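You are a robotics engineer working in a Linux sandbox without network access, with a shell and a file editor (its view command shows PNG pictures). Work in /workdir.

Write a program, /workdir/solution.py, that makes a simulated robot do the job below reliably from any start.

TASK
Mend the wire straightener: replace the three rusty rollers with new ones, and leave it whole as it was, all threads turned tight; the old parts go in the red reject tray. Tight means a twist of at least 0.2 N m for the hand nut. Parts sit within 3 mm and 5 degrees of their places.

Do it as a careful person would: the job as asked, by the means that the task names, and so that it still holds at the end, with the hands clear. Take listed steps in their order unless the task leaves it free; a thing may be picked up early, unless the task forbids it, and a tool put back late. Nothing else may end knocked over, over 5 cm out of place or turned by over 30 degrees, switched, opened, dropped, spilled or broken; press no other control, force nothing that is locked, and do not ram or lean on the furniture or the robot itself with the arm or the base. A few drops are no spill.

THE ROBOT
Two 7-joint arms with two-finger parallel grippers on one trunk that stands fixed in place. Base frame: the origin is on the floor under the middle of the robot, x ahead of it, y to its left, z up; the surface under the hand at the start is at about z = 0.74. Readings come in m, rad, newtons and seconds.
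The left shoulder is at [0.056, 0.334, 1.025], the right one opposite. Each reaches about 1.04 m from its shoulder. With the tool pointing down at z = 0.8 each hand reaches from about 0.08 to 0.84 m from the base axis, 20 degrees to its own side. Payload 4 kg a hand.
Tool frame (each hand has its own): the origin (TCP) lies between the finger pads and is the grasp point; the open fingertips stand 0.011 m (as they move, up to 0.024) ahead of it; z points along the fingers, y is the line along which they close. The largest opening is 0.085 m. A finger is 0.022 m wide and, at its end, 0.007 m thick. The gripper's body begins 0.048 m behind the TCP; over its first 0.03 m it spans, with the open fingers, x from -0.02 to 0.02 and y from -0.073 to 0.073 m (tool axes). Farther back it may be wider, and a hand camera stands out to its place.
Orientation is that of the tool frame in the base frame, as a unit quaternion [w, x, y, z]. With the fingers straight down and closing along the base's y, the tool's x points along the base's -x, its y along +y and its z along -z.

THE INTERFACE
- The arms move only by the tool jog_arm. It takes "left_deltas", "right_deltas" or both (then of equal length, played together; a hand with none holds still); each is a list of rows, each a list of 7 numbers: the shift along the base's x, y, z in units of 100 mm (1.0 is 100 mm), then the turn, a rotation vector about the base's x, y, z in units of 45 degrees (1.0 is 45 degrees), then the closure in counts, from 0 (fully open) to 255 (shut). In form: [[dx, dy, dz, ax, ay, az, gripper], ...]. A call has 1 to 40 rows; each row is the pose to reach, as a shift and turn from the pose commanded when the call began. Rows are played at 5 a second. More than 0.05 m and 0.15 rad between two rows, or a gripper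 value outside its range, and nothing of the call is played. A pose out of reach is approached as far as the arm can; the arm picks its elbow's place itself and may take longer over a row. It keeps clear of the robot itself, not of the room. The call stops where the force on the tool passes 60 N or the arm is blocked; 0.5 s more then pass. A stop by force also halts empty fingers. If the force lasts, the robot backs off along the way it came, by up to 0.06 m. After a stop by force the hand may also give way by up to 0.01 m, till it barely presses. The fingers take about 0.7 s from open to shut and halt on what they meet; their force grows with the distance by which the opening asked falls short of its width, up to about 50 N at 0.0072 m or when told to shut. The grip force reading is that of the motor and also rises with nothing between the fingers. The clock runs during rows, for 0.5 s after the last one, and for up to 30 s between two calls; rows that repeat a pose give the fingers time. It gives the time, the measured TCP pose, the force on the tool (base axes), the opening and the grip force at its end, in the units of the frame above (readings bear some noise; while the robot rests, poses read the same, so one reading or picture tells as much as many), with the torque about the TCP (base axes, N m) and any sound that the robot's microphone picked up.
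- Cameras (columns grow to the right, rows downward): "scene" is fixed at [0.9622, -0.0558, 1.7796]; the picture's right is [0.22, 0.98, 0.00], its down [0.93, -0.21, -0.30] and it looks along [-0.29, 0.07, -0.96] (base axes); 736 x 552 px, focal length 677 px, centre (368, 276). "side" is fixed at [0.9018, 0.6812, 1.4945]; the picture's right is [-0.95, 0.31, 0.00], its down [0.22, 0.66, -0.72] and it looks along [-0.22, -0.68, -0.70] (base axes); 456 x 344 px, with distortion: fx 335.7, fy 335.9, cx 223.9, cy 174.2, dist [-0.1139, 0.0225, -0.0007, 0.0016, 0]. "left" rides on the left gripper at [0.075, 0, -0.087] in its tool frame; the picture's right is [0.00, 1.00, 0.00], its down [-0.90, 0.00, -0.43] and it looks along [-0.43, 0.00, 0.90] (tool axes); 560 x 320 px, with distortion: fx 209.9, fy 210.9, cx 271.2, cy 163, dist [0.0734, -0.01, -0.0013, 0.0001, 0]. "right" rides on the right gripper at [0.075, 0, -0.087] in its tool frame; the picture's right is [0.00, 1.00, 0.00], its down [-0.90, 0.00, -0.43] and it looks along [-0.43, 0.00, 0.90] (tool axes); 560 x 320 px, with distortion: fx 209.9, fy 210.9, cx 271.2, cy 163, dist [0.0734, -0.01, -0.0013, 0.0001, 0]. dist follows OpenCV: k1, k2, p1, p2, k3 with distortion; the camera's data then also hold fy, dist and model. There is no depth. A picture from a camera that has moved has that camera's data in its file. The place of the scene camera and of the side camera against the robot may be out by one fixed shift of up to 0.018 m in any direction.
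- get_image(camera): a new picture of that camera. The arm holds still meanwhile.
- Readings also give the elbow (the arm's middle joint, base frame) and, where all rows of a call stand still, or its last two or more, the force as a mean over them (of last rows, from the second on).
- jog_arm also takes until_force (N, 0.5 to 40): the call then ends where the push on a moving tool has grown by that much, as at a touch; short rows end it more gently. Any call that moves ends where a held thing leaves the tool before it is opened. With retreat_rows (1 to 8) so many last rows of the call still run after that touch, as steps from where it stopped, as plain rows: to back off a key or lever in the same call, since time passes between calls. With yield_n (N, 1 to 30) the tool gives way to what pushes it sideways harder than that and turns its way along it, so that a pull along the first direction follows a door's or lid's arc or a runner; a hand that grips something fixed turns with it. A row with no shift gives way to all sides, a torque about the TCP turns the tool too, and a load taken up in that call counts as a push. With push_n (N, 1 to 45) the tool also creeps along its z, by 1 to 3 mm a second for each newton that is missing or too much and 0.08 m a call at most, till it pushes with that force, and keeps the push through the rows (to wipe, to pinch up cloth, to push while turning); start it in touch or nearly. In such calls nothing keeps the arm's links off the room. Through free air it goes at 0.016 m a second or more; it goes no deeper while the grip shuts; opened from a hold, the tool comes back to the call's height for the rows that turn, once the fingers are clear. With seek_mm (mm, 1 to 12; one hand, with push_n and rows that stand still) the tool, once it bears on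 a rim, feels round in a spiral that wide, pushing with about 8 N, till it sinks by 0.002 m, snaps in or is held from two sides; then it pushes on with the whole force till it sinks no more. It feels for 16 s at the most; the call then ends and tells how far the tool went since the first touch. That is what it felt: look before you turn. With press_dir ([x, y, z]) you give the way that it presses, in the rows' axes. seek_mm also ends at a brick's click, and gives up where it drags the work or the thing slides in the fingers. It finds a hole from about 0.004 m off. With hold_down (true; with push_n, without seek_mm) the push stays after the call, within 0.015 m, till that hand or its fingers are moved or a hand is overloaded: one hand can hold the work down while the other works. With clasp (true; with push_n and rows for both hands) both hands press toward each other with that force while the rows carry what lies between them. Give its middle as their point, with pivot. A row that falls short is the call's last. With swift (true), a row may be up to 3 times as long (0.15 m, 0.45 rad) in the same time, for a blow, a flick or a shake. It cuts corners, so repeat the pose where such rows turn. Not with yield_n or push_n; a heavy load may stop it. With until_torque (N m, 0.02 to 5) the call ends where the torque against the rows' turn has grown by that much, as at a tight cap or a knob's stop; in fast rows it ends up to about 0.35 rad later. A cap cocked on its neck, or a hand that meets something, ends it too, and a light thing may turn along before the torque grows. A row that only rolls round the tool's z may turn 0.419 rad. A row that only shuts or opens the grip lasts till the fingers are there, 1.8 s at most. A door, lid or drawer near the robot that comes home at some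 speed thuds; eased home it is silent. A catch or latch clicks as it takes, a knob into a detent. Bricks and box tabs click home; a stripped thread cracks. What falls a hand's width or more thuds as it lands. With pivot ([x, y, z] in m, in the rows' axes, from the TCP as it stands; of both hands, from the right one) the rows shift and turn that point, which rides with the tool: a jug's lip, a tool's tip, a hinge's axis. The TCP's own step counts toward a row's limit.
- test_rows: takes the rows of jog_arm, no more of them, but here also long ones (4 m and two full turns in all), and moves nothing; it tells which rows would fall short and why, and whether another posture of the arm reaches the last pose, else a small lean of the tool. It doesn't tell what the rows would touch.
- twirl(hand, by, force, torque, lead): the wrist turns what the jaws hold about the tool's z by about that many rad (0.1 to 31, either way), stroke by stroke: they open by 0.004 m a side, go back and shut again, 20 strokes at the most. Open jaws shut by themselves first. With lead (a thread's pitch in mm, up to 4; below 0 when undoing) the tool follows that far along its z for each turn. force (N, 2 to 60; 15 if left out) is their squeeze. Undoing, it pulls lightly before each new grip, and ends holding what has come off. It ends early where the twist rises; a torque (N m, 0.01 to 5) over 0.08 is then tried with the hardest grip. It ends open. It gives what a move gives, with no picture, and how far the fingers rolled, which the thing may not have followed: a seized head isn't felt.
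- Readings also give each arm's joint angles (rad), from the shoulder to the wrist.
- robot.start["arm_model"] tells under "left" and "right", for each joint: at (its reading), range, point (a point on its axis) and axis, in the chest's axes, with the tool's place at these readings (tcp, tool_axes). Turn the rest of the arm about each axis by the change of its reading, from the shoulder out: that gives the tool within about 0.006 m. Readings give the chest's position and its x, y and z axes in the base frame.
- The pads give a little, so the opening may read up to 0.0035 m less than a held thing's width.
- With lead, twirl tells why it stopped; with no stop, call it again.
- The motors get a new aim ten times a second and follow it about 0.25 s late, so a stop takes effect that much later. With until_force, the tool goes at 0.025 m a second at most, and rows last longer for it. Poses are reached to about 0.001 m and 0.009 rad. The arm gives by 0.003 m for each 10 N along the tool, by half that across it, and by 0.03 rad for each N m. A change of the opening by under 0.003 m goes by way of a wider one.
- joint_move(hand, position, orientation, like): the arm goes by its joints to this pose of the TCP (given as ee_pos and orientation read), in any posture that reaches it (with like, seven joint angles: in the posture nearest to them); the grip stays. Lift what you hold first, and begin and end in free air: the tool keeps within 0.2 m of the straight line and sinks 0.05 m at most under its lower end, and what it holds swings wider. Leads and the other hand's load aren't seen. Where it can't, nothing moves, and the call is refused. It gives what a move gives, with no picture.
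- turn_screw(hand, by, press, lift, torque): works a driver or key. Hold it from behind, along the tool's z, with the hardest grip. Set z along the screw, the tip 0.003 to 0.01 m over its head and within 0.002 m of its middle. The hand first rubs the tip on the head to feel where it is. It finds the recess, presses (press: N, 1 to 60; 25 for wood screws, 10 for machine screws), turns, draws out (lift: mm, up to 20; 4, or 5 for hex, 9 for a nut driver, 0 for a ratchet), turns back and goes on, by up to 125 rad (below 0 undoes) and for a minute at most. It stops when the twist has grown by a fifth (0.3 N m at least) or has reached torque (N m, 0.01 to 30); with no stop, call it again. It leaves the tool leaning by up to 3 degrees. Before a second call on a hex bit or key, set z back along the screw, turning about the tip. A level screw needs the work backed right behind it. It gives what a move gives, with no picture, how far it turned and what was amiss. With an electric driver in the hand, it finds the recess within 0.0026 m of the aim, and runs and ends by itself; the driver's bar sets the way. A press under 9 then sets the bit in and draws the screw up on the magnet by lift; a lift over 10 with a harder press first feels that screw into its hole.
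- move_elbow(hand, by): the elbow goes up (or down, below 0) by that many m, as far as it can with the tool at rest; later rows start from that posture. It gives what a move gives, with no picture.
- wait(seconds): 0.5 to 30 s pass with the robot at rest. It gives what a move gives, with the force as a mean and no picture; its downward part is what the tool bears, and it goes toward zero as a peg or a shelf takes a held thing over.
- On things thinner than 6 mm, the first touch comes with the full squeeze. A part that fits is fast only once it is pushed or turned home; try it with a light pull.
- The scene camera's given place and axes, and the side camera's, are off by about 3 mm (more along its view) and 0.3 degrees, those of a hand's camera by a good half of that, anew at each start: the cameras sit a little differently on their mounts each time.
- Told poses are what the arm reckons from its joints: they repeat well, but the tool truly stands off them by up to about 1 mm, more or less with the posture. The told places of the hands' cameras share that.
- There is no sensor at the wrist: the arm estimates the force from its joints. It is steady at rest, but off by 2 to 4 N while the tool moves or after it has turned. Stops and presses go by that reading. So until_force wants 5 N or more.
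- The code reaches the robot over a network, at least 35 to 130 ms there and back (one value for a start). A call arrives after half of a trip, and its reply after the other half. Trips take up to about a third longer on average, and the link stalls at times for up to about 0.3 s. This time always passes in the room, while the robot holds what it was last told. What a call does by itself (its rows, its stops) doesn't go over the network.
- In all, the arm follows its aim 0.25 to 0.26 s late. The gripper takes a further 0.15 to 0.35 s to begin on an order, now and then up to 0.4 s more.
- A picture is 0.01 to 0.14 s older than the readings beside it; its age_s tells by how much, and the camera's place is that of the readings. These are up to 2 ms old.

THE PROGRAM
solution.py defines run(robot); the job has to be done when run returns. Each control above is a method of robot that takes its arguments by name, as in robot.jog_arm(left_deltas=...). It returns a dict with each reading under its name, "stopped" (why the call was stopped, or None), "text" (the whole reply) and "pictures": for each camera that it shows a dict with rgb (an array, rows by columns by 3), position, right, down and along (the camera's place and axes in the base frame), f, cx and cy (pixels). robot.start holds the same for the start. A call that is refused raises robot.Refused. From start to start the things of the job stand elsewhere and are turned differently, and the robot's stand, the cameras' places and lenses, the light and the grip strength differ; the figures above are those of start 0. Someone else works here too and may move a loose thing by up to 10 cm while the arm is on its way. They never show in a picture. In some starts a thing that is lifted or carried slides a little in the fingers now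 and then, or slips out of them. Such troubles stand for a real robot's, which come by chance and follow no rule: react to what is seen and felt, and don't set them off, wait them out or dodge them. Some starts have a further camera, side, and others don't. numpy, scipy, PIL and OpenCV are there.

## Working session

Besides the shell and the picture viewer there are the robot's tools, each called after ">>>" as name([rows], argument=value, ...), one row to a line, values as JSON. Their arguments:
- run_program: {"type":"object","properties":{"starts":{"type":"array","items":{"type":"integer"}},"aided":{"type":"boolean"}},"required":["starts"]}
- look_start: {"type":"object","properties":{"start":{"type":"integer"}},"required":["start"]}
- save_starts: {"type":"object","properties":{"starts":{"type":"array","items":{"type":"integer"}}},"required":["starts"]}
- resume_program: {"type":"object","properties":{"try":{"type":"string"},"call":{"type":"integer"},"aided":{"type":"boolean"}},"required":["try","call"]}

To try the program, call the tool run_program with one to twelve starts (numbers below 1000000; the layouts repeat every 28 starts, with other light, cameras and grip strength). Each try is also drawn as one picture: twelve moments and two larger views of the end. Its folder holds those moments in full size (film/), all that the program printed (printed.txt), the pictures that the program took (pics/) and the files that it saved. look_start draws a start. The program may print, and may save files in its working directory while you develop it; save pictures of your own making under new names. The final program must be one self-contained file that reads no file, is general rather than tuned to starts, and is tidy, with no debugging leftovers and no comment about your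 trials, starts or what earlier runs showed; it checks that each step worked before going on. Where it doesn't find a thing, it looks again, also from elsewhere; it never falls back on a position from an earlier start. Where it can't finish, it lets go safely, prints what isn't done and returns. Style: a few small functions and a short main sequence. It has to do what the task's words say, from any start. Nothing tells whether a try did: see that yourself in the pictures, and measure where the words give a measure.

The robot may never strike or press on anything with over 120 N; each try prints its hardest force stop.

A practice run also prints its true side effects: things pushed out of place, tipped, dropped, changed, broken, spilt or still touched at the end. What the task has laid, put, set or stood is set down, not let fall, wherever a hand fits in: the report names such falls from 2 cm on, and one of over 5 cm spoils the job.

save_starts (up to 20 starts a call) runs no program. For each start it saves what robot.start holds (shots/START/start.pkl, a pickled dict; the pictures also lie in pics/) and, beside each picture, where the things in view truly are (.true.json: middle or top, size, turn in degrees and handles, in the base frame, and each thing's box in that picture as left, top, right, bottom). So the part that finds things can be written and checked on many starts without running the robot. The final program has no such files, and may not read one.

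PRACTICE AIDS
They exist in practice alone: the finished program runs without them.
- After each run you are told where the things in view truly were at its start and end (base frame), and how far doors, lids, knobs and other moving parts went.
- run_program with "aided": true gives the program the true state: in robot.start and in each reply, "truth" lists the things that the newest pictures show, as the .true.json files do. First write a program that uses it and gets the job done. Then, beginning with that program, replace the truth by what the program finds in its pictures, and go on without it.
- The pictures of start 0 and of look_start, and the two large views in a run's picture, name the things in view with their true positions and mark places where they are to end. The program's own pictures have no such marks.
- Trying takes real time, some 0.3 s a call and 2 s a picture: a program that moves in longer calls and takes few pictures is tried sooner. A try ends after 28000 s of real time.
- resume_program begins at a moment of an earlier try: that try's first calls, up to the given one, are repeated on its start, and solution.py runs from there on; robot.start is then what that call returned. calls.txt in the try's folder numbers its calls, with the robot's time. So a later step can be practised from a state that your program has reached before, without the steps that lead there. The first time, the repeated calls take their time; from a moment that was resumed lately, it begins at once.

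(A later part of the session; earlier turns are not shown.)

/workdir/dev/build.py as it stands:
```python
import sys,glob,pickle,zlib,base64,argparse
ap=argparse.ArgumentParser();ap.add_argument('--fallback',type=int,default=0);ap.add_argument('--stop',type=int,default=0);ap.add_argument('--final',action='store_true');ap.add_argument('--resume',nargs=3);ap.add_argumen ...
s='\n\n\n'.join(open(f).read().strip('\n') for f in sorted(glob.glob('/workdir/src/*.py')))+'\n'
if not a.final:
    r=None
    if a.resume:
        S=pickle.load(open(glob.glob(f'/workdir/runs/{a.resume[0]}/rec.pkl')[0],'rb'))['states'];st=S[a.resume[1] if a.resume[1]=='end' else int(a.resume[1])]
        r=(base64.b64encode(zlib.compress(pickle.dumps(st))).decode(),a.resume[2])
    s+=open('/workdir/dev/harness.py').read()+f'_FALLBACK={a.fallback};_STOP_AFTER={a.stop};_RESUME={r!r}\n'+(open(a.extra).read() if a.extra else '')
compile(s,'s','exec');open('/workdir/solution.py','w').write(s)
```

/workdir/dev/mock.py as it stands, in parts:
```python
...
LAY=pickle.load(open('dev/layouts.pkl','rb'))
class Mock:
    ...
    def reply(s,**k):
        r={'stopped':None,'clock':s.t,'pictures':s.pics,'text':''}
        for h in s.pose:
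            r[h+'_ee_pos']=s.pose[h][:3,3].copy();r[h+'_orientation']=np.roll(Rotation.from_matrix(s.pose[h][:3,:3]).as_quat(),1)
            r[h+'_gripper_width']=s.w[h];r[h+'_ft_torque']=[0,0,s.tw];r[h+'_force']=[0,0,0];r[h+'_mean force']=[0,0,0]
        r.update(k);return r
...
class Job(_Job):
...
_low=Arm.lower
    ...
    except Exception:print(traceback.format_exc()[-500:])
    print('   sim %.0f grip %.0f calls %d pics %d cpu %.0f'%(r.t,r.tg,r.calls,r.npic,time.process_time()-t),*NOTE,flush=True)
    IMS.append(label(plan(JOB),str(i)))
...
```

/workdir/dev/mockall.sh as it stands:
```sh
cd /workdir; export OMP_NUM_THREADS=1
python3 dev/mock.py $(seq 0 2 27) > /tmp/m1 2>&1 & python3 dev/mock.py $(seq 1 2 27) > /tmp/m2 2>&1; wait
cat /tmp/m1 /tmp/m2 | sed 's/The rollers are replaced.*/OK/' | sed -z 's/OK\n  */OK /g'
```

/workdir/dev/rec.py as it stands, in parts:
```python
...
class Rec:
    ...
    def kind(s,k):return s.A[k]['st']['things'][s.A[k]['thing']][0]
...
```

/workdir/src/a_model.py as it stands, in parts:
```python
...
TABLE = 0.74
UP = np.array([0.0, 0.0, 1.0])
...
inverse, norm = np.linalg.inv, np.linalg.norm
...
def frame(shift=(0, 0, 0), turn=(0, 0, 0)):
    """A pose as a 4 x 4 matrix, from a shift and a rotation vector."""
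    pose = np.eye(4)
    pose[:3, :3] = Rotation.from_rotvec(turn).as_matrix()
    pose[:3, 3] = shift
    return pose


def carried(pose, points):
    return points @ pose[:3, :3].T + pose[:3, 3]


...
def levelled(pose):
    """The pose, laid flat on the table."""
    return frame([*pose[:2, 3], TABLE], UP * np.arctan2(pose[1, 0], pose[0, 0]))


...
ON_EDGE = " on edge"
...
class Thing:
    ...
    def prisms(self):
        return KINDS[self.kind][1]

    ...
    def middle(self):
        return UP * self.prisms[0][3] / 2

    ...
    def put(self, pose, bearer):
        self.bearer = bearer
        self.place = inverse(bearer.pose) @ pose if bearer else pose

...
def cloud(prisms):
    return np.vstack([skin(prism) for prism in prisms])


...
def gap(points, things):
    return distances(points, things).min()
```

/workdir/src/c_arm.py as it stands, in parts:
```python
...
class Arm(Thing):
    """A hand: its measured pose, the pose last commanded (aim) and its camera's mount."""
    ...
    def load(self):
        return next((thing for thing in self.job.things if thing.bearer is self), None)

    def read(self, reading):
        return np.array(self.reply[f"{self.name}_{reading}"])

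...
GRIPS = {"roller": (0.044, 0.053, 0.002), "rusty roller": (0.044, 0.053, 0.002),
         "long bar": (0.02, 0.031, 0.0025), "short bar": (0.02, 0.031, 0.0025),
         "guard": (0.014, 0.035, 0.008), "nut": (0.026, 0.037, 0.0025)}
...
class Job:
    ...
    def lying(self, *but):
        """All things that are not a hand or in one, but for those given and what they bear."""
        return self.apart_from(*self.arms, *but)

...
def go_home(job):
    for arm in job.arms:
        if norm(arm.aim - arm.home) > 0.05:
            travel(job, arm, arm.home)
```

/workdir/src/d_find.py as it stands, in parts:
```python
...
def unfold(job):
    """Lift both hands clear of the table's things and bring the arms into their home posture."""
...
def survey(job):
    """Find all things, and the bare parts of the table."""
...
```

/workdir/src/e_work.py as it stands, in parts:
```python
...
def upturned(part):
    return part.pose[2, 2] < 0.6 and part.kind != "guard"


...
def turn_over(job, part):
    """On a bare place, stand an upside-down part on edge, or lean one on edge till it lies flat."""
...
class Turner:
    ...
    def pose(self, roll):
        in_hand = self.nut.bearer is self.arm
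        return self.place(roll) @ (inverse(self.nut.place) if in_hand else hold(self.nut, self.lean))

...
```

```bash
cd /workdir && cat > dev/t_turn.py <<'E'
# offline planning check of turn_over (kinematics only, no simulator)
__name__='x';exec(open('dev/mock.py').read());rng=np.random.default_rng(int(sys.argv[1]))
def find_fallen(job,part):
    go_home(job);c=carried(part.pose,part.middle)
    if part.kind.endswith(ON_EDGE):
        z=(part.pose@frame(turn=[np.pi/2,0,0]))[2,2];part.kind=part.kind.removesuffix(ON_EDGE);NOTE.append('flat z%+.2f'%z);part.put(levelled(part.pose),None)
    else:NOTE.append('edge z%+.2f h%.0f'%(part.pose[2,2],1000*(c[2]-TABLE)))
Arm.lower=lambda s,d:_low(s,.02) or 'touch'
_play=Mock.jog_arm
def jog(s,**k):
    r=_play(s,**k)
    for a in JOB.arms:
        if a.load:s.w[a.name]=GRIPS[a.load.kind][0]
    return s.reply()
Mock.jog_arm=jog
for i in map(int,sys.argv[1:]):
    L=LAY[i];job=Job(Mock(i));NOTE=[];unfold(job);survey(job)
    for part,roll in[(job.nuts[0],np.pi)]*4+[(job.nuts[0],np.pi/2),(job.spares[0],np.pi/2),(job.bars[1],np.pi/2)]*2:
        part.kind=part.kind.removesuffix(ON_EDGE);keep=part.pose,part.bearer
        while 1:
            h=part.middle[2] if roll>2 else part.prisms[0][5]
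            part.put(frame([*(job.body.pose[:2,3]+rng.uniform(-.25,.25,2)),TABLE+h],UP*rng.uniform(0,7))@frame(turn=[roll,0,0])@frame(-part.middle),None)
            g=gap(carried(part.pose,cloud(part.prisms)),job.lying(part))
            if g>.003 and carried(inverse(job.sheet.pose),part.pose[:3,3])[2]>0:break
        NOTE=[];p0=part.pose[:2,3];t=time.process_time()
        try:
            for _ in range(3):
                if upturned(part):turn_over(job,part)
        except Trouble as e:NOTE.append('!! %s'%e)
        print(i,part.kind,'%.0f'%np.degrees(roll),p0,'gap %.0f'%(g*1000),*NOTE,'cpu %.0f'%(time.process_time()-t),flush=True)
        part.kind=part.kind.removesuffix(ON_EDGE);part.put(*keep)
        for a in job.arms:job.robot.pose[a.name]=a.aim=a.place=a.home
E
nproc; for i in 3 9 15 22; do timeout 550 python3 dev/t_turn.py $i > v/turn$i.txt 2>&1 & done; wait; cat v/turn*.txt | cut -c1-130
```

```text
2
15 nut 180 [ 0.48  -0.027] gap 60 edge z-0.00 h15 flat z+0.68 cpu 2
15 nut 180 [ 0.817 -0.14 ] gap 47 edge z+0.00 h15 flat z+0.68 cpu 3
15 nut 180 [0.736 0.158] gap 4 edge z+0.00 h15 flat z+0.68 cpu 2
15 nut 180 [0.587 0.023] gap 58 edge z+0.00 h15 flat z+0.68 cpu 2
15 nut 90 [ 0.574 -0.131] gap 60 flat z+0.68 cpu 1
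15 roller 90 [ 0.586 -0.203] gap 47 flat z+0.68 cpu 1
15 short bar 90 [ 0.556 -0.189] gap 29 flat z+0.68 cpu 1
15 nut 90 [0.491 0.041] gap 60 flat z+0.68 cpu 1
15 roller 90 [ 0.555 -0.111] gap 60 flat z+0.68 cpu 1
15 short bar 90 [ 0.554 -0.186] gap 40 flat z+0.68 cpu 1
22 nut 180 [ 0.55 -0.15] gap 60 edge z+0.00 h15 flat z+0.68 cpu 2
22 nut 180 [0.793 0.168] gap 56 edge z+0.00 h15 flat z+0.68 cpu 3
22 nut 180 [ 0.606 -0.085] gap 7 edge z+0.00 h15 flat z+0.68 cpu 2
22 nut 180 [ 0.766 -0.04 ] gap 10 !! no hand can turn the nut over cpu 0
22 nut 90 [ 0.464 -0.224] gap 15 flat z+0.68 cpu 1
22 roller 90 [0.636 0.143] gap 13 flat z-0.68 cpu 1
22 short bar on edge 90 [0.844 0.109] gap 60 !! no room to put the short bar on edge cpu 3
22 nut 90 [0.863 0.053] gap 60 flat z+0.68 cpu 1
22 roller 90 [0.846 0.208] gap 60 flat z-0.68 cpu 1
22 short bar 90 [ 0.59 -0.16] gap 11 flat z+0.68 cpu 1
3 nut 180 [ 0.838 -0.188] gap 60 edge z-0.00 h15 flat z+0.68 cpu 3
3 nut 180 [ 0.708 -0.184] gap 60 edge z-0.00 h15 flat z+0.68 cpu 3
3 nut 180 [ 0.847 -0.181] gap 60 edge z+0.00 h15 flat z+0.68 cpu 3
3 nut 180 [ 0.806 -0.037] gap 60 edge z+0.00 h15 flat z+0.68 cpu 4
3 nut 90 [ 0.555 -0.285] gap 27 flat z+0.68 cpu 1
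3 roller 90 [ 0.834 -0.229] gap 60 flat z-0.68 cpu 1
3 short bar 90 [0.515 0.043] gap 33 flat z-0.68 cpu 4
3 nut 90 [0.477 0.084] gap 19 flat z+0.68 cpu 1
3 roller on edge 90 [0.7   0.071] gap 9 !! no hand can turn the roller on edge over cpu 0
3 short bar 90 [ 0.786 -0.139] gap 60 flat z+0.68 cpu 1
9 nut 180 [ 0.839 -0.174] gap 37 edge z+0.00 h15 flat z+0.68 cpu 3
9 nut 180 [0.793 0.041] gap 60 edge z+0.00 h15 flat z+0.68 cpu 4
9 nut 180 [0.834 0.142] gap 60 edge z-0.00 h15 flat z+0.68 cpu 2
9 nut 180 [0.554 0.053] gap 16 edge z-0.00 h15 flat z+0.68 cpu 2
9 nut 90 [0.791 0.183] gap 53 flat z+0.68 cpu 1
9 roller on edge 90 [0.854 0.142] gap 60 !! no hand can turn the roller on edge over cpu 0
9 short bar 90 [0.462 0.168] gap 9 flat z+0.68 cpu 1
9 nut 90 [ 0.525 -0.131] gap 42 flat z+0.68 cpu 1
9 roller 90 [ 0.793 -0.269] gap 7 flat z+0.68 cpu 1
9 short bar 90 [0.495 0.066] gap 9 flat z+0.68 cpu 1
```

```bash
cd /workdir && python3 dev/build.py --final && cp solution.py dev/solution_021.py && awk 'length>110' solution.py | wc -l; grep -c "truth\|open(" solution.py; wc -l solution.py
```

```text
0
0
1440 solution.py
```

>>> run_program(starts=[136,137,138,139,140,141,142,143,144,145,146,147])

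```text
start 136: the program ran to its end; ended at 1108 s after 460 calls; force stops 0; side effects: none; picture: runs/021_start136/film.png
truly, at the start (base frame, m): straightener body middle [0.637, 0.05, 0.775], turned 79.0 degrees; grooved roller middle [0.6, -0.038, 0.773], turned 79.0 degrees; grooved roller middle [0.63, -0.197, 0.759], turned -71.0 degrees; grooved roller middle [0.679, -0.28, 0.749], turned 30.0 degrees; grooved roller middle [0.657, 0.046, 0.773], turned 79.0 degrees; grooved roller middle [0.623, 0.084, 0.773], turned 79.0 degrees; grooved roller middle [0.668, 0.107, 0.773], turned 79.0 degrees; grooved roller middle [0.835, -0.198, 0.749], turned -104.0 degrees; long keeper bar middle [0.617, 0.054, 0.788], turned 79.0 degrees; short keeper bar middle [0.657, 0.046, 0.788], turned 79.0 degrees; roller guard middle [0.637, 0.05, 0.809], turned 79.0 degrees; hand nut middle [0.61, -0.092, 0.808], turned 79.0 degrees; hand nut middle [0.664, 0.192, 0.808], turned 79.0 degrees; rusty roller middle [0.645, -0.015, 0.773], turned 79.0 degrees; rusty roller middle [0.612, 0.023, 0.773], turned 79.0 degrees; rusty roller middle [0.635, 0.145, 0.773], turned 79.0 degrees
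truly, at the end (base frame, m): straightener body middle [0.637, 0.05, 0.775], turned 79.0 degrees; grooved roller middle [0.6, -0.038, 0.773], turned 79.0 degrees; grooved roller middle [0.612, 0.024, 0.773], turned -97.0 degrees; grooved roller middle [0.645, -0.015, 0.773], turned 54.0 degrees; grooved roller middle [0.657, 0.046, 0.773], turned 79.0 degrees; grooved roller middle [0.623, 0.085, 0.773], turned 79.0 degrees; grooved roller middle [0.668, 0.107, 0.773], turned 79.0 degrees; grooved roller middle [0.635, 0.145, 0.773], turned -7.0 degrees; long keeper bar middle [0.618, 0.053, 0.788], turned 79.0 degrees; short keeper bar middle [0.657, 0.046, 0.788], turned 79.0 degrees; roller guard middle [0.637, 0.049, 0.809], turned 79.0 degrees; hand nut middle [0.61, -0.092, 0.808], turned -30.0 degrees; hand nut middle [0.664, 0.192, 0.808], turned -77.0 degrees; rusty roller middle [0.737, 0.35, 0.753], turned 60.0 degrees; rusty roller middle [0.621, 0.35, 0.753], turned 90.0 degrees; rusty roller middle [0.678, 0.351, 0.753], turned 139.0 degrees
The rollers are replaced and the straightener is whole and tight.

start 137: the program ran to its end; ended at 1055 s after 447 calls; force stops 0; side effects: none; picture: runs/021_start137/film.png
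truly, at the start (base frame, m): straightener body middle [0.616, 0.079, 0.775], turned 86.0 degrees; grooved roller middle [0.589, -0.012, 0.773], turned 86.0 degrees; grooved roller middle [0.457, -0.034, 0.749], turned 3.0 degrees; grooved roller middle [0.6, -0.294, 0.749], turned -81.0 degrees; grooved roller middle [0.636, 0.077, 0.773], turned 85.0 degrees; grooved roller middle [0.599, 0.111, 0.773], turned 86.0 degrees; grooved roller middle [0.641, 0.139, 0.773], turned 85.0 degrees; grooved roller middle [0.824, -0.041, 0.749], turned -120.0 degrees; long keeper bar middle [0.596, 0.08, 0.788], turned 86.0 degrees; short keeper bar middle [0.636, 0.077, 0.788], turned 86.0 degrees; roller guard middle [0.616, 0.079, 0.809], turned 86.0 degrees; hand nut middle [0.605, -0.066, 0.808], turned 86.0 degrees; hand nut middle [0.628, 0.223, 0.808], turned 86.0 degrees; rusty roller middle [0.632, 0.015, 0.773], turned 85.0 degrees; rusty roller middle [0.594, 0.049, 0.773], turned 86.0 degrees; rusty roller middle [0.604, 0.173, 0.773], turned 86.0 degrees
truly, at the end (base frame, m): straightener body middle [0.616, 0.079, 0.775], turned 86.0 degrees; grooved roller middle [0.589, -0.013, 0.773], turned 86.0 degrees; grooved roller middle [0.631, 0.015, 0.773], turned -1.0 degrees; grooved roller middle [0.594, 0.049, 0.773], turned -93.0 degrees; grooved roller middle [0.636, 0.077, 0.773], turned 85.0 degrees; grooved roller middle [0.599, 0.112, 0.773], turned 86.0 degrees; grooved roller middle [0.641, 0.139, 0.773], turned 85.0 degrees; grooved roller middle [0.604, 0.173, 0.773], turned -41.0 degrees; long keeper bar middle [0.596, 0.081, 0.788], turned 86.0 degrees; short keeper bar middle [0.636, 0.078, 0.788], turned 86.0 degrees; roller guard middle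 [0.616, 0.078, 0.809], turned 86.0 degrees; hand nut middle [0.605, -0.066, 0.808], turned -28.0 degrees; hand nut middle [0.628, 0.223, 0.808], turned -23.0 degrees; rusty roller middle [0.687, 0.351, 0.753], turned 60.0 degrees; rusty roller middle [0.571, 0.35, 0.753], turned 90.0 degrees; rusty roller middle [0.629, 0.353, 0.753], turned 139.0 degrees
The rollers are replaced and the straightener is whole and tight.

start 138: the program ran to its end; ended at 1006 s after 437 calls; force stops 0; side effects: none; picture: runs/021_start138/film.png
truly, at the start (base frame, m): straightener body middle [0.706, -0.061, 0.775], turned 96.0 degrees; grooved roller middle [0.696, -0.155, 0.773], turned 96.0 degrees; grooved roller middle [0.874, -0.1, 0.749], turned 169.0 degrees; grooved roller middle [0.648, -0.272, 0.759], turned 151.0 degrees; grooved roller middle [0.726, -0.059, 0.773], turned 96.0 degrees; grooved roller middle [0.683, -0.032, 0.773], turned 96.0 degrees; grooved roller middle [0.719, 0.003, 0.773], turned 96.0 degrees; grooved roller middle [0.562, -0.281, 0.749], turned -145.0 degrees; long keeper bar middle [0.686, -0.063, 0.788], turned 96.0 degrees; short keeper bar middle [0.726, -0.059, 0.788], turned 96.0 degrees; roller guard middle [0.706, -0.061, 0.809], turned 96.0 degrees; hand nut middle [0.722, -0.205, 0.808], turned 96.0 degrees; hand nut middle [0.691, 0.083, 0.808], turned 96.0 degrees; rusty roller middle [0.733, -0.12, 0.773], turned 96.0 degrees; rusty roller middle [0.69, -0.094, 0.773], turned 96.0 degrees; rusty roller middle [0.676, 0.029, 0.773], turned 96.0 degrees
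truly, at the end (base frame, m): straightener body middle [0.706, -0.061, 0.775], turned 96.0 degrees; grooved roller middle [0.697, -0.155, 0.773], turned 96.0 degrees; grooved roller middle [0.676, 0.029, 0.773], turned 96.0 degrees; grooved roller middle [0.69, -0.094, 0.773], turned 155.0 degrees; grooved roller middle [0.726, -0.059, 0.773], turned 96.0 degrees; grooved roller middle [0.683, -0.032, 0.773], turned 97.0 degrees; grooved roller middle [0.719, 0.003, 0.773], turned 96.0 degrees; grooved roller middle [0.733, -0.12, 0.773], turned -117.0 degrees; long keeper bar middle [0.687, -0.063, 0.788], turned 96.0 degrees; short keeper bar middle [0.727, -0.058, 0.788], turned 96.0 degrees; roller guard middle [0.707, -0.061, 0.809], turned 96.0 degrees; hand nut middle [0.722, -0.205, 0.808], turned -46.0 degrees; hand nut middle [0.69, 0.083, 0.808], turned -34.0 degrees; rusty roller middle [0.739, 0.25, 0.753], turned 115.0 degrees; rusty roller middle [0.621, 0.251, 0.753], turned 80.0 degrees; rusty roller middle [0.677, 0.251, 0.753], turned 130.0 degrees
The rollers are replaced and the straightener is whole and tight.

start 139: the program ran to its end; ended at 1063 s after 496 calls; force stops 0; side effects: none; picture: runs/021_start139/film.png
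truly, at the start (base frame, m): straightener body middle [0.604, 0.111, 0.775], turned -81.0 degrees; grooved roller middle [0.608, 0.206, 0.773], turned -81.0 degrees; grooved roller middle [0.814, 0.286, 0.749], turned 14.0 degrees; grooved roller middle [0.722, 0.162, 0.749], turned 103.0 degrees; grooved roller middle [0.584, 0.108, 0.773], turned -81.0 degrees; grooved roller middle [0.628, 0.084, 0.773], turned -81.0 degrees; grooved roller middle [0.594, 0.047, 0.773], turned -81.0 degrees; grooved roller middle [0.652, 0.38, 0.759], turned -12.0 degrees; long keeper bar middle [0.623, 0.114, 0.788], turned -81.0 degrees; short keeper bar middle [0.584, 0.108, 0.788], turned -81.0 degrees; roller guard middle [0.604, 0.111, 0.809], turned -81.0 degrees; hand nut middle [0.58, 0.254, 0.808], turned -81.0 degrees; hand nut middle [0.627, -0.032, 0.808], turned -81.0 degrees; rusty roller middle [0.574, 0.169, 0.773], turned -81.0 degrees; rusty roller middle [0.618, 0.145, 0.773], turned -81.0 degrees; rusty roller middle [0.638, 0.023, 0.773], turned -81.0 degrees
truly, at the end (base frame, m): straightener body middle [0.604, 0.111, 0.775], turned -81.0 degrees; grooved roller middle [0.608, 0.206, 0.773], turned -81.0 degrees; grooved roller middle [0.574, 0.169, 0.773], turned 27.0 degrees; grooved roller middle [0.618, 0.145, 0.773], turned 157.0 degrees; grooved roller middle [0.584, 0.108, 0.773], turned -81.0 degrees; grooved roller middle [0.628, 0.084, 0.773], turned -81.0 degrees; grooved roller middle [0.594, 0.047, 0.773], turned -81.0 degrees; grooved roller middle [0.638, 0.022, 0.773], turned -104.0 degrees; long keeper bar middle [0.624, 0.114, 0.788], turned -81.0 degrees; short keeper bar middle [0.584, 0.108, 0.788], turned -81.0 degrees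; roller guard middle [0.604, 0.11, 0.809], turned -81.0 degrees; hand nut middle [0.58, 0.254, 0.808], turned 163.0 degrees; hand nut middle [0.627, -0.032, 0.808], turned 152.0 degrees; rusty roller middle [0.611, -0.2, 0.753], turned -80.0 degrees; rusty roller middle [0.728, -0.2, 0.753], turned -110.0 degrees; rusty roller middle [0.671, -0.197, 0.753], turned -30.0 degrees
The rollers are replaced and the straightener is whole and tight.

start 140: the program ran to its end; ended at 1159 s after 539 calls; force stops 0; side effects: none; picture: runs/021_start140/film.png
truly, at the start (base frame, m): straightener body middle [0.706, 0.093, 0.775], turned 127.0 degrees; grooved roller middle [0.746, 0.007, 0.773], turned 127.0 degrees; grooved roller middle [0.875, -0.223, 0.749], turned 128.0 degrees; grooved roller middle [0.69, -0.338, 0.749], turned -117.0 degrees; grooved roller middle [0.722, 0.106, 0.773], turned 127.0 degrees; grooved roller middle [0.671, 0.106, 0.773], turned 127.0 degrees; grooved roller middle [0.684, 0.155, 0.773], turned 127.0 degrees; grooved roller middle [0.599, -0.119, 0.749], turned 29.0 degrees; long keeper bar middle [0.69, 0.081, 0.788], turned 127.0 degrees; short keeper bar middle [0.722, 0.106, 0.788], turned 127.0 degrees; roller guard middle [0.706, 0.093, 0.809], turned 127.0 degrees; hand nut middle [0.793, -0.022, 0.808], turned 127.0 degrees; hand nut middle [0.618, 0.209, 0.808], turned 127.0 degrees; rusty roller middle [0.759, 0.056, 0.773], turned 127.0 degrees; rusty roller middle [0.708, 0.057, 0.773], turned 127.0 degrees; rusty roller middle [0.634, 0.156, 0.773], turned 127.0 degrees
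truly, at the end (base frame, m): straightener body middle [0.706, 0.093, 0.775], turned 127.0 degrees; grooved roller middle [0.746, 0.007, 0.773], turned 125.0 degrees; grooved roller middle [0.634, 0.156, 0.773], turned 98.0 degrees; grooved roller middle [0.708, 0.056, 0.773], turned -77.0 degrees; grooved roller middle [0.722, 0.105, 0.773], turned 127.0 degrees; grooved roller middle [0.671, 0.106, 0.773], turned 127.0 degrees; grooved roller middle [0.684, 0.155, 0.773], turned 127.0 degrees; grooved roller middle [0.759, 0.056, 0.773], turned -5.0 degrees; long keeper bar middle [0.69, 0.081, 0.788], turned 127.0 degrees; short keeper bar middle [0.721, 0.105, 0.788], turned 127.0 degrees; roller guard middle [0.707, 0.093, 0.809], turned 127.0 degrees; hand nut middle [0.793, -0.022, 0.808], turned 129.0 degrees; hand nut middle [0.618, 0.209, 0.808], turned -22.0 degrees; rusty roller middle [0.736, 0.35, 0.753], turned -161.0 degrees; rusty roller middle [0.621, 0.35, 0.753], turned 91.0 degrees; rusty roller middle [0.678, 0.352, 0.753], turned 140.0 degrees
The rollers are replaced and the straightener is whole and tight.

start 141: the program ran to its end; ended at 1135 s after 480 calls; force stops 0; side effects: none; picture: runs/021_start141/film.png
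truly, at the start (base frame, m): straightener body middle [0.626, -0.046, 0.775], turned 117.0 degrees; grooved roller middle [0.651, -0.138, 0.773], turned 117.0 degrees; grooved roller middle [0.591, -0.412, 0.749], turned 178.0 degrees; grooved roller middle [0.688, -0.256, 0.754], turned -55.0 degrees; grooved roller middle [0.643, -0.037, 0.773], turned 117.0 degrees; grooved roller middle [0.594, -0.028, 0.773], turned 117.0 degrees; grooved roller middle [0.615, 0.018, 0.773], turned 117.0 degrees; grooved roller middle [0.824, -0.413, 0.749], turned -169.0 degrees; long keeper bar middle [0.608, -0.055, 0.788], turned 117.0 degrees; short keeper bar middle [0.643, -0.037, 0.788], turned 117.0 degrees; roller guard middle [0.626, -0.046, 0.809], turned 117.0 degrees; hand nut middle [0.692, -0.175, 0.808], turned 117.0 degrees; hand nut middle [0.559, 0.083, 0.808], turned 117.0 degrees; rusty roller middle [0.672, -0.092, 0.773], turned 117.0 degrees; rusty roller middle [0.622, -0.083, 0.773], turned 117.0 degrees; rusty roller middle [0.565, 0.027, 0.773], turned 117.0 degrees
truly, at the end (base frame, m): straightener body middle [0.626, -0.046, 0.775], turned 117.0 degrees; grooved roller middle [0.651, -0.138, 0.773], turned 117.0 degrees; grooved roller middle [0.671, -0.092, 0.773], turned -119.0 degrees; grooved roller middle [0.622, -0.083, 0.773], turned -78.0 degrees; grooved roller middle [0.643, -0.037, 0.773], turned 117.0 degrees; grooved roller middle [0.593, -0.027, 0.773], turned 118.0 degrees; grooved roller middle [0.615, 0.018, 0.773], turned 117.0 degrees; grooved roller middle [0.565, 0.027, 0.773], turned 169.0 degrees; long keeper bar middle [0.608, -0.056, 0.788], turned 117.0 degrees; short keeper bar middle [0.643, -0.037, 0.788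], turned 118.0 degrees; roller guard middle [0.625, -0.047, 0.809], turned 118.0 degrees; hand nut middle [0.692, -0.175, 0.808], turned -4.0 degrees; hand nut middle [0.559, 0.083, 0.808], turned -35.0 degrees; rusty roller middle [0.688, 0.25, 0.753], turned -179.0 degrees; rusty roller middle [0.571, 0.251, 0.753], turned 81.0 degrees; rusty roller middle [0.628, 0.25, 0.753], turned 135.0 degrees
The rollers are replaced and the straightener is whole and tight.

start 142: the program ran to its end; ended at 1233 s after 542 calls; force stops 0; side effects: none; picture: runs/021_start142/film.png
truly, at the start (base frame, m): straightener body middle [0.695, 0.074, 0.775], turned 105.0 degrees; grooved roller middle [0.699, -0.021, 0.773], turned 105.0 degrees; grooved roller middle [0.55, -0.024, 0.749], turned 121.0 degrees; grooved roller middle [0.559, -0.113, 0.749], turned 31.0 degrees; grooved roller middle [0.714, 0.079, 0.773], turned 105.0 degrees; grooved roller middle [0.667, 0.099, 0.773], turned 105.0 degrees; grooved roller middle [0.698, 0.139, 0.773], turned 105.0 degrees; grooved roller middle [0.774, -0.173, 0.759], turned 172.0 degrees; long keeper bar middle [0.675, 0.069, 0.788], turned 105.0 degrees; short keeper bar middle [0.714, 0.079, 0.788], turned 105.0 degrees; roller guard middle [0.695, 0.074, 0.809], turned 105.0 degrees; hand nut middle [0.732, -0.066, 0.808], turned 105.0 degrees; hand nut middle [0.657, 0.214, 0.808], turned 105.0 degrees; rusty roller middle [0.73, 0.019, 0.773], turned 105.0 degrees; rusty roller middle [0.683, 0.039, 0.773], turned 105.0 degrees; rusty roller middle [0.651, 0.158, 0.773], turned 105.0 degrees
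truly, at the end (base frame, m): straightener body middle [0.695, 0.074, 0.775], turned 105.0 degrees; grooved roller middle [0.699, -0.021, 0.773], turned 105.0 degrees; grooved roller middle [0.684, 0.039, 0.773], turned 174.0 degrees; grooved roller middle [0.73, 0.019, 0.773], turned 53.0 degrees; grooved roller middle [0.714, 0.079, 0.773], turned 105.0 degrees; grooved roller middle [0.667, 0.099, 0.773], turned 105.0 degrees; grooved roller middle [0.698, 0.139, 0.773], turned 105.0 degrees; grooved roller middle [0.651, 0.158, 0.773], turned 158.0 degrees; long keeper bar middle [0.675, 0.069, 0.788], turned 105.0 degrees; short keeper bar middle [0.714, 0.079, 0.788], turned 105.0 degrees; roller guard middle [0.696, 0.073, 0.809], turned 105.0 degrees; hand nut middle [0.732, -0.066, 0.808], turned 77.0 degrees; hand nut middle [0.657, 0.214, 0.808], turned -23.0 degrees; rusty roller middle [0.682, 0.35, 0.753], turned -169.0 degrees; rusty roller middle [0.565, 0.35, 0.753], turned 90.0 degrees; rusty roller middle [0.626, 0.35, 0.753], turned 139.0 degrees
The rollers are replaced and the straightener is whole and tight.

start 143: the program ran to its end; ended at 1125 s after 506 calls; force stops 0; side effects: none; picture: runs/021_start143/film.png
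truly, at the start (base frame, m): straightener body middle [0.61, -0.08, 0.775], turned 67.0 degrees; grooved roller middle [0.555, -0.158, 0.773], turned 67.0 degrees; grooved roller middle [0.802, -0.431, 0.749], turned -150.0 degrees; grooved roller middle [0.46, -0.277, 0.749], turned -95.0 degrees; grooved roller middle [0.628, -0.087, 0.773], turned 67.0 degrees; grooved roller middle [0.603, -0.043, 0.773], turned 67.0 degrees; grooved roller middle [0.652, -0.03, 0.773], turned 67.0 degrees; grooved roller middle [0.658, -0.291, 0.749], turned 75.0 degrees; long keeper bar middle [0.591, -0.072, 0.788], turned 67.0 degrees; short keeper bar middle [0.628, -0.087, 0.788], turned 67.0 degrees; roller guard middle [0.61, -0.08, 0.809], turned 67.0 degrees; hand nut middle [0.554, -0.213, 0.808], turned 67.0 degrees; hand nut middle [0.666, 0.054, 0.808], turned 67.0 degrees; rusty roller middle [0.604, -0.144, 0.773], turned 67.0 degrees; rusty roller middle [0.579, -0.1, 0.773], turned 67.0 degrees; rusty roller middle [0.627, 0.014, 0.773], turned 67.0 degrees
truly, at the end (base frame, m): straightener body middle [0.61, -0.08, 0.775], turned 67.0 degrees; grooved roller middle [0.555, -0.157, 0.773], turned 67.0 degrees; grooved roller middle [0.627, 0.014, 0.773], turned -52.0 degrees; grooved roller middle [0.579, -0.101, 0.773], turned -72.0 degrees; grooved roller middle [0.628, -0.087, 0.773], turned 67.0 degrees; grooved roller middle [0.603, -0.043, 0.773], turned 67.0 degrees; grooved roller middle [0.652, -0.03, 0.773], turned 67.0 degrees; grooved roller middle [0.604, -0.144, 0.773], turned -5.0 degrees; long keeper bar middle [0.592, -0.072, 0.788], turned 67.0 degrees; short keeper bar middle [0.629, -0.087, 0.788], turned 67.0 degrees; roller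 guard middle [0.611, -0.079, 0.809], turned 67.0 degrees; hand nut middle [0.553, -0.213, 0.808], turned -49.0 degrees; hand nut middle [0.666, 0.054, 0.808], turned -59.0 degrees; rusty roller middle [0.571, 0.2, 0.753], turned 80.0 degrees; rusty roller middle [0.688, 0.2, 0.753], turned 50.0 degrees; rusty roller middle [0.628, 0.199, 0.753], turned 129.0 degrees
The rollers are replaced and the straightener is whole and tight.

start 144: the program ran to its end; ended at 1041 s after 467 calls; force stops 0; side effects: none; picture: runs/021_start144/film.png
truly, at the start (base frame, m): straightener body middle [0.584, 0.113, 0.775], turned -58.0 degrees; grooved roller middle [0.55, 0.203, 0.773], turned -58.0 degrees; grooved roller middle [0.539, 0.353, 0.749], turned -21.0 degrees; grooved roller middle [0.84, 0.096, 0.749], turned 140.0 degrees; grooved roller middle [0.567, 0.103, 0.773], turned -58.0 degrees; grooved roller middle [0.617, 0.098, 0.773], turned -58.0 degrees; grooved roller middle [0.6, 0.05, 0.773], turned -58.0 degrees; grooved roller middle [0.812, 0.421, 0.755], turned -73.0 degrees; long keeper bar middle [0.6, 0.124, 0.788], turned -58.0 degrees; short keeper bar middle [0.567, 0.103, 0.788], turned -57.0 degrees; roller guard middle [0.584, 0.113, 0.809], turned -58.0 degrees; hand nut middle [0.506, 0.236, 0.808], turned -58.0 degrees; hand nut middle [0.661, -0.009, 0.808], turned -58.0 degrees; rusty roller middle [0.533, 0.155, 0.773], turned -58.0 degrees; rusty roller middle [0.584, 0.15, 0.773], turned -58.0 degrees; rusty roller middle [0.65, 0.046, 0.773], turned -58.0 degrees
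truly, at the end (base frame, m): straightener body middle [0.584, 0.113, 0.775], turned -58.0 degrees; grooved roller middle [0.551, 0.203, 0.773], turned -58.0 degrees; grooved roller middle [0.584, 0.15, 0.773], turned -99.0 degrees; grooved roller middle [0.534, 0.155, 0.773], turned -170.0 degrees; grooved roller middle [0.567, 0.102, 0.773], turned -58.0 degrees; grooved roller middle [0.617, 0.098, 0.773], turned -58.0 degrees; grooved roller middle [0.6, 0.05, 0.773], turned -58.0 degrees; grooved roller middle [0.651, 0.046, 0.773], turned -132.0 degrees; long keeper bar middle [0.601, 0.124, 0.788], turned -58.0 degrees; short keeper bar middle [0.568, 0.102, 0.788], turned -58.0 degrees; roller guard middle [0.584, 0.113, 0.809], turned -58.0 degrees; hand nut middle [0.506, 0.236, 0.808], turned -179.0 degrees; hand nut middle [0.661, -0.009, 0.808], turned 176.0 degrees; rusty roller middle [0.662, -0.151, 0.753], turned -70.0 degrees; rusty roller middle [0.778, -0.15, 0.753], turned -110.0 degrees; rusty roller middle [0.722, -0.151, 0.753], turned -20.0 degrees
The rollers are replaced and the straightener is whole and tight.

start 145: the program ran to its end; ended at 1181 s after 511 calls; force stops 0; side effects: none; picture: runs/021_start145/film.png
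truly, at the start (base frame, m): straightener body middle [0.654, 0.001, 0.775], turned 56.0 degrees; grooved roller middle [0.585, -0.065, 0.773], turned 56.0 degrees; grooved roller middle [0.495, -0.248, 0.749], turned 76.0 degrees; grooved roller middle [0.704, -0.322, 0.749], turned -60.0 degrees; grooved roller middle [0.67, -0.01, 0.773], turned 56.0 degrees; grooved roller middle [0.654, 0.038, 0.773], turned 56.0 degrees; grooved roller middle [0.705, 0.041, 0.773], turned 56.0 degrees; grooved roller middle [0.917, -0.268, 0.749], turned 35.0 degrees; long keeper bar middle [0.637, 0.012, 0.788], turned 56.0 degrees; short keeper bar middle [0.67, -0.01, 0.788], turned 56.0 degrees; roller guard middle [0.653, 0.001, 0.809], turned 56.0 degrees; hand nut middle [0.572, -0.119, 0.808], turned 56.0 degrees; hand nut middle [0.735, 0.121, 0.808], turned 56.0 degrees; rusty roller middle [0.635, -0.061, 0.773], turned 56.0 degrees; rusty roller middle [0.62, -0.013, 0.773], turned 56.0 degrees; rusty roller middle [0.689, 0.089, 0.773], turned 56.0 degrees
truly, at the end (base frame, m): straightener body middle [0.653, 0.001, 0.775], turned 56.0 degrees; grooved roller middle [0.584, -0.065, 0.773], turned 56.0 degrees; grooved roller middle [0.635, -0.061, 0.773], turned 89.0 degrees; grooved roller middle [0.62, -0.013, 0.773], turned -94.0 degrees; grooved roller middle [0.67, -0.01, 0.773], turned 56.0 degrees; grooved roller middle [0.654, 0.038, 0.773], turned 56.0 degrees; grooved roller middle [0.705, 0.041, 0.773], turned 56.0 degrees; grooved roller middle [0.689, 0.09, 0.773], turned 92.0 degrees; long keeper bar middle [0.637, 0.012, 0.788], turned 56.0 degrees; short keeper bar middle [0.67, -0.01, 0.788], turned 56.0 degrees; roller guard middle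 [0.654, 0.002, 0.809], turned 56.0 degrees; hand nut middle [0.572, -0.119, 0.808], turned -64.0 degrees; hand nut middle [0.735, 0.121, 0.808], turned 14.0 degrees; rusty roller middle [0.681, 0.269, 0.753], turned 57.0 degrees; rusty roller middle [0.575, 0.315, 0.753], turned 86.0 degrees; rusty roller middle [0.631, 0.291, 0.753], turned 136.0 degrees
The rollers are replaced and the straightener is whole and tight.

start 146: the program ran to its end; ended at 1042 s after 440 calls; force stops 0; side effects: none; picture: runs/021_start146/film.png
truly, at the start (base frame, m): straightener body middle [0.609, 0.133, 0.775], turned 89.0 degrees; grooved roller middle [0.587, 0.041, 0.773], turned 89.0 degrees; grooved roller middle [0.481, 0.096, 0.749], turned -123.0 degrees; grooved roller middle [0.853, -0.197, 0.749], turned -2.0 degrees; grooved roller middle [0.629, 0.133, 0.773], turned 89.0 degrees; grooved roller middle [0.59, 0.164, 0.773], turned 89.0 degrees; grooved roller middle [0.63, 0.195, 0.773], turned 89.0 degrees; grooved roller middle [0.521, -0.093, 0.749], turned 169.0 degrees; long keeper bar middle [0.589, 0.134, 0.788], turned 89.0 degrees; short keeper bar middle [0.629, 0.133, 0.788], turned 89.0 degrees; roller guard middle [0.609, 0.133, 0.809], turned 89.0 degrees; hand nut middle [0.606, -0.012, 0.808], turned 89.0 degrees; hand nut middle [0.612, 0.278, 0.808], turned 89.0 degrees; rusty roller middle [0.628, 0.071, 0.773], turned 89.0 degrees; rusty roller middle [0.588, 0.103, 0.773], turned 89.0 degrees; rusty roller middle [0.591, 0.226, 0.773], turned 89.0 degrees
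truly, at the end (base frame, m): straightener body middle [0.609, 0.133, 0.775], turned 89.0 degrees; grooved roller middle [0.587, 0.04, 0.773], turned 86.0 degrees; grooved roller middle [0.628, 0.071, 0.773], turned -67.0 degrees; grooved roller middle [0.591, 0.227, 0.773], turned 88.0 degrees; grooved roller middle [0.629, 0.133, 0.773], turned 89.0 degrees; grooved roller middle [0.59, 0.165, 0.773], turned 86.0 degrees; grooved roller middle [0.63, 0.195, 0.773], turned 89.0 degrees; grooved roller middle [0.589, 0.103, 0.773], turned -154.0 degrees; long keeper bar middle [0.589, 0.133, 0.788], turned 89.0 degrees; short keeper bar middle [0.629, 0.133, 0.788], turned 89.0 degrees; roller guard middle [0.609, 0.133, 0.809], turned 89.0 degrees; hand nut middle [0.606, -0.012, 0.808], turned -26.0 degrees; hand nut middle [0.612, 0.278, 0.808], turned -70.0 degrees; rusty roller middle [0.688, 0.4, 0.753], turned 70.0 degrees; rusty roller middle [0.571, 0.401, 0.753], turned 100.0 degrees; rusty roller middle [0.631, 0.403, 0.753], turned 150.0 degrees
The rollers are replaced and the straightener is whole and tight.

start 147: the program ran to its end; ended at 1035 s after 456 calls; force stops 0; side effects: none; picture: runs/021_start147/film.png
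truly, at the start (base frame, m): straightener body middle [0.655, 0.014, 0.775], turned 68.0 degrees; grooved roller middle [0.602, -0.065, 0.773], turned 68.0 degrees; grooved roller middle [0.492, -0.203, 0.749], turned 176.0 degrees; grooved roller middle [0.49, 0.077, 0.749], turned -145.0 degrees; grooved roller middle [0.673, 0.006, 0.773], turned 68.0 degrees; grooved roller middle [0.647, 0.05, 0.773], turned 68.0 degrees; grooved roller middle [0.696, 0.064, 0.773], turned 68.0 degrees; grooved roller middle [0.505, -0.322, 0.749], turned 47.0 degrees; long keeper bar middle [0.636, 0.021, 0.788], turned 68.0 degrees; short keeper bar middle [0.673, 0.007, 0.788], turned 68.0 degrees; roller guard middle [0.655, 0.014, 0.809], turned 68.0 degrees; hand nut middle [0.601, -0.121, 0.808], turned 68.0 degrees; hand nut middle [0.708, 0.149, 0.808], turned 68.0 degrees; rusty roller middle [0.65, -0.051, 0.773], turned 68.0 degrees; rusty roller middle [0.625, -0.008, 0.773], turned 68.0 degrees; rusty roller middle [0.67, 0.108, 0.773], turned 68.0 degrees
truly, at the end (base frame, m): straightener body middle [0.655, 0.014, 0.775], turned 68.0 degrees; grooved roller middle [0.602, -0.065, 0.773], turned 68.0 degrees; grooved roller middle [0.67, 0.108, 0.773], turned 157.0 degrees; grooved roller middle [0.625, -0.007, 0.773], turned -134.0 degrees; grooved roller middle [0.673, 0.007, 0.773], turned 68.0 degrees; grooved roller middle [0.648, 0.05, 0.773], turned 69.0 degrees; grooved roller middle [0.696, 0.064, 0.773], turned 68.0 degrees; grooved roller middle [0.65, -0.051, 0.773], turned 75.0 degrees; long keeper bar middle [0.636, 0.021, 0.788], turned 69.0 degrees; short keeper bar middle [0.673, 0.006, 0.788], turned 69.0 degrees; roller guard middle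 [0.655, 0.014, 0.809], turned 68.0 degrees; hand nut middle [0.601, -0.121, 0.808], turned -78.0 degrees; hand nut middle [0.708, 0.149, 0.808], turned -86.0 degrees; rusty roller middle [0.689, 0.304, 0.753], turned 54.0 degrees; rusty roller middle [0.576, 0.275, 0.753], turned 85.0 degrees; rusty roller middle [0.634, 0.29, 0.753], turned 134.0 degrees
The rollers are replaced and the straightener is whole and tight.
```

```bash
cd /workdir && cmp solution.py dev/solution_021.py && echo same && wc -l solution.py && python3 -m py_compile solution.py && grep -nE "open\(|truth|pickle|imwrite|\.save\(|start [0-9]" solution.py | head; ls runs | tail -15; ls runs/021_start143; for d in runs/021_start*; do echo "== $d"; cat $d/printed.txt | tail -5; wc -l < $d/calls.txt; done
```

```text
same
1440 solution.py
020_start134
020_start135
021_start136
021_start137
021_start138
021_start139
021_start140
021_start141
021_start142
021_start143
021_start144
021_start145
021_start146
021_start147
case121
calls.txt
film
film.png
pics
printed.txt
solution.py
== runs/021_start136
The rollers are replaced and the straightener is whole and tight.
460
== runs/021_start137
The rollers are replaced and the straightener is whole and tight.
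447
== runs/021_start138
The rollers are replaced and the straightener is whole and tight.
437
== runs/021_start139
The rollers are replaced and the straightener is whole and tight.
496
== runs/021_start140
The rollers are replaced and the straightener is whole and tight.
539
== runs/021_start141
The rollers are replaced and the straightener is whole and tight.
480
== runs/021_start142
The rollers are replaced and the straightener is whole and tight.
542
== runs/021_start143
The rollers are replaced and the straightener is whole and tight.
506
== runs/021_start144
The rollers are replaced and the straightener is whole and tight.
467
== runs/021_start145
The rollers are replaced and the straightener is whole and tight.
511
== runs/021_start146
The rollers are replaced and the straightener is whole and tight.
440
== runs/021_start147
The rollers are replaced and the straightener is whole and tight.
456
```

View /workdir/runs/021_start143/film.png

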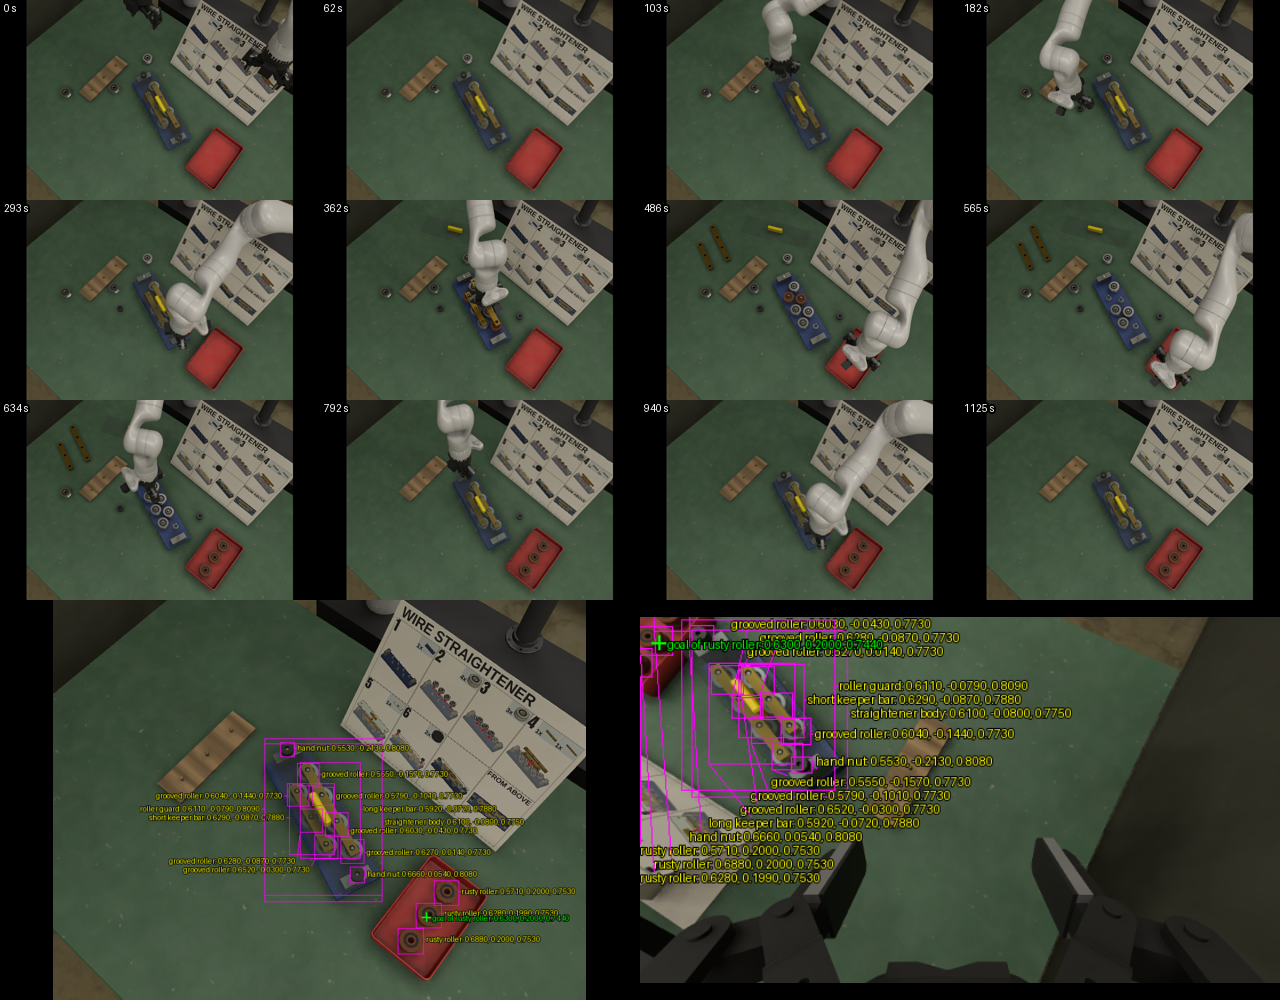

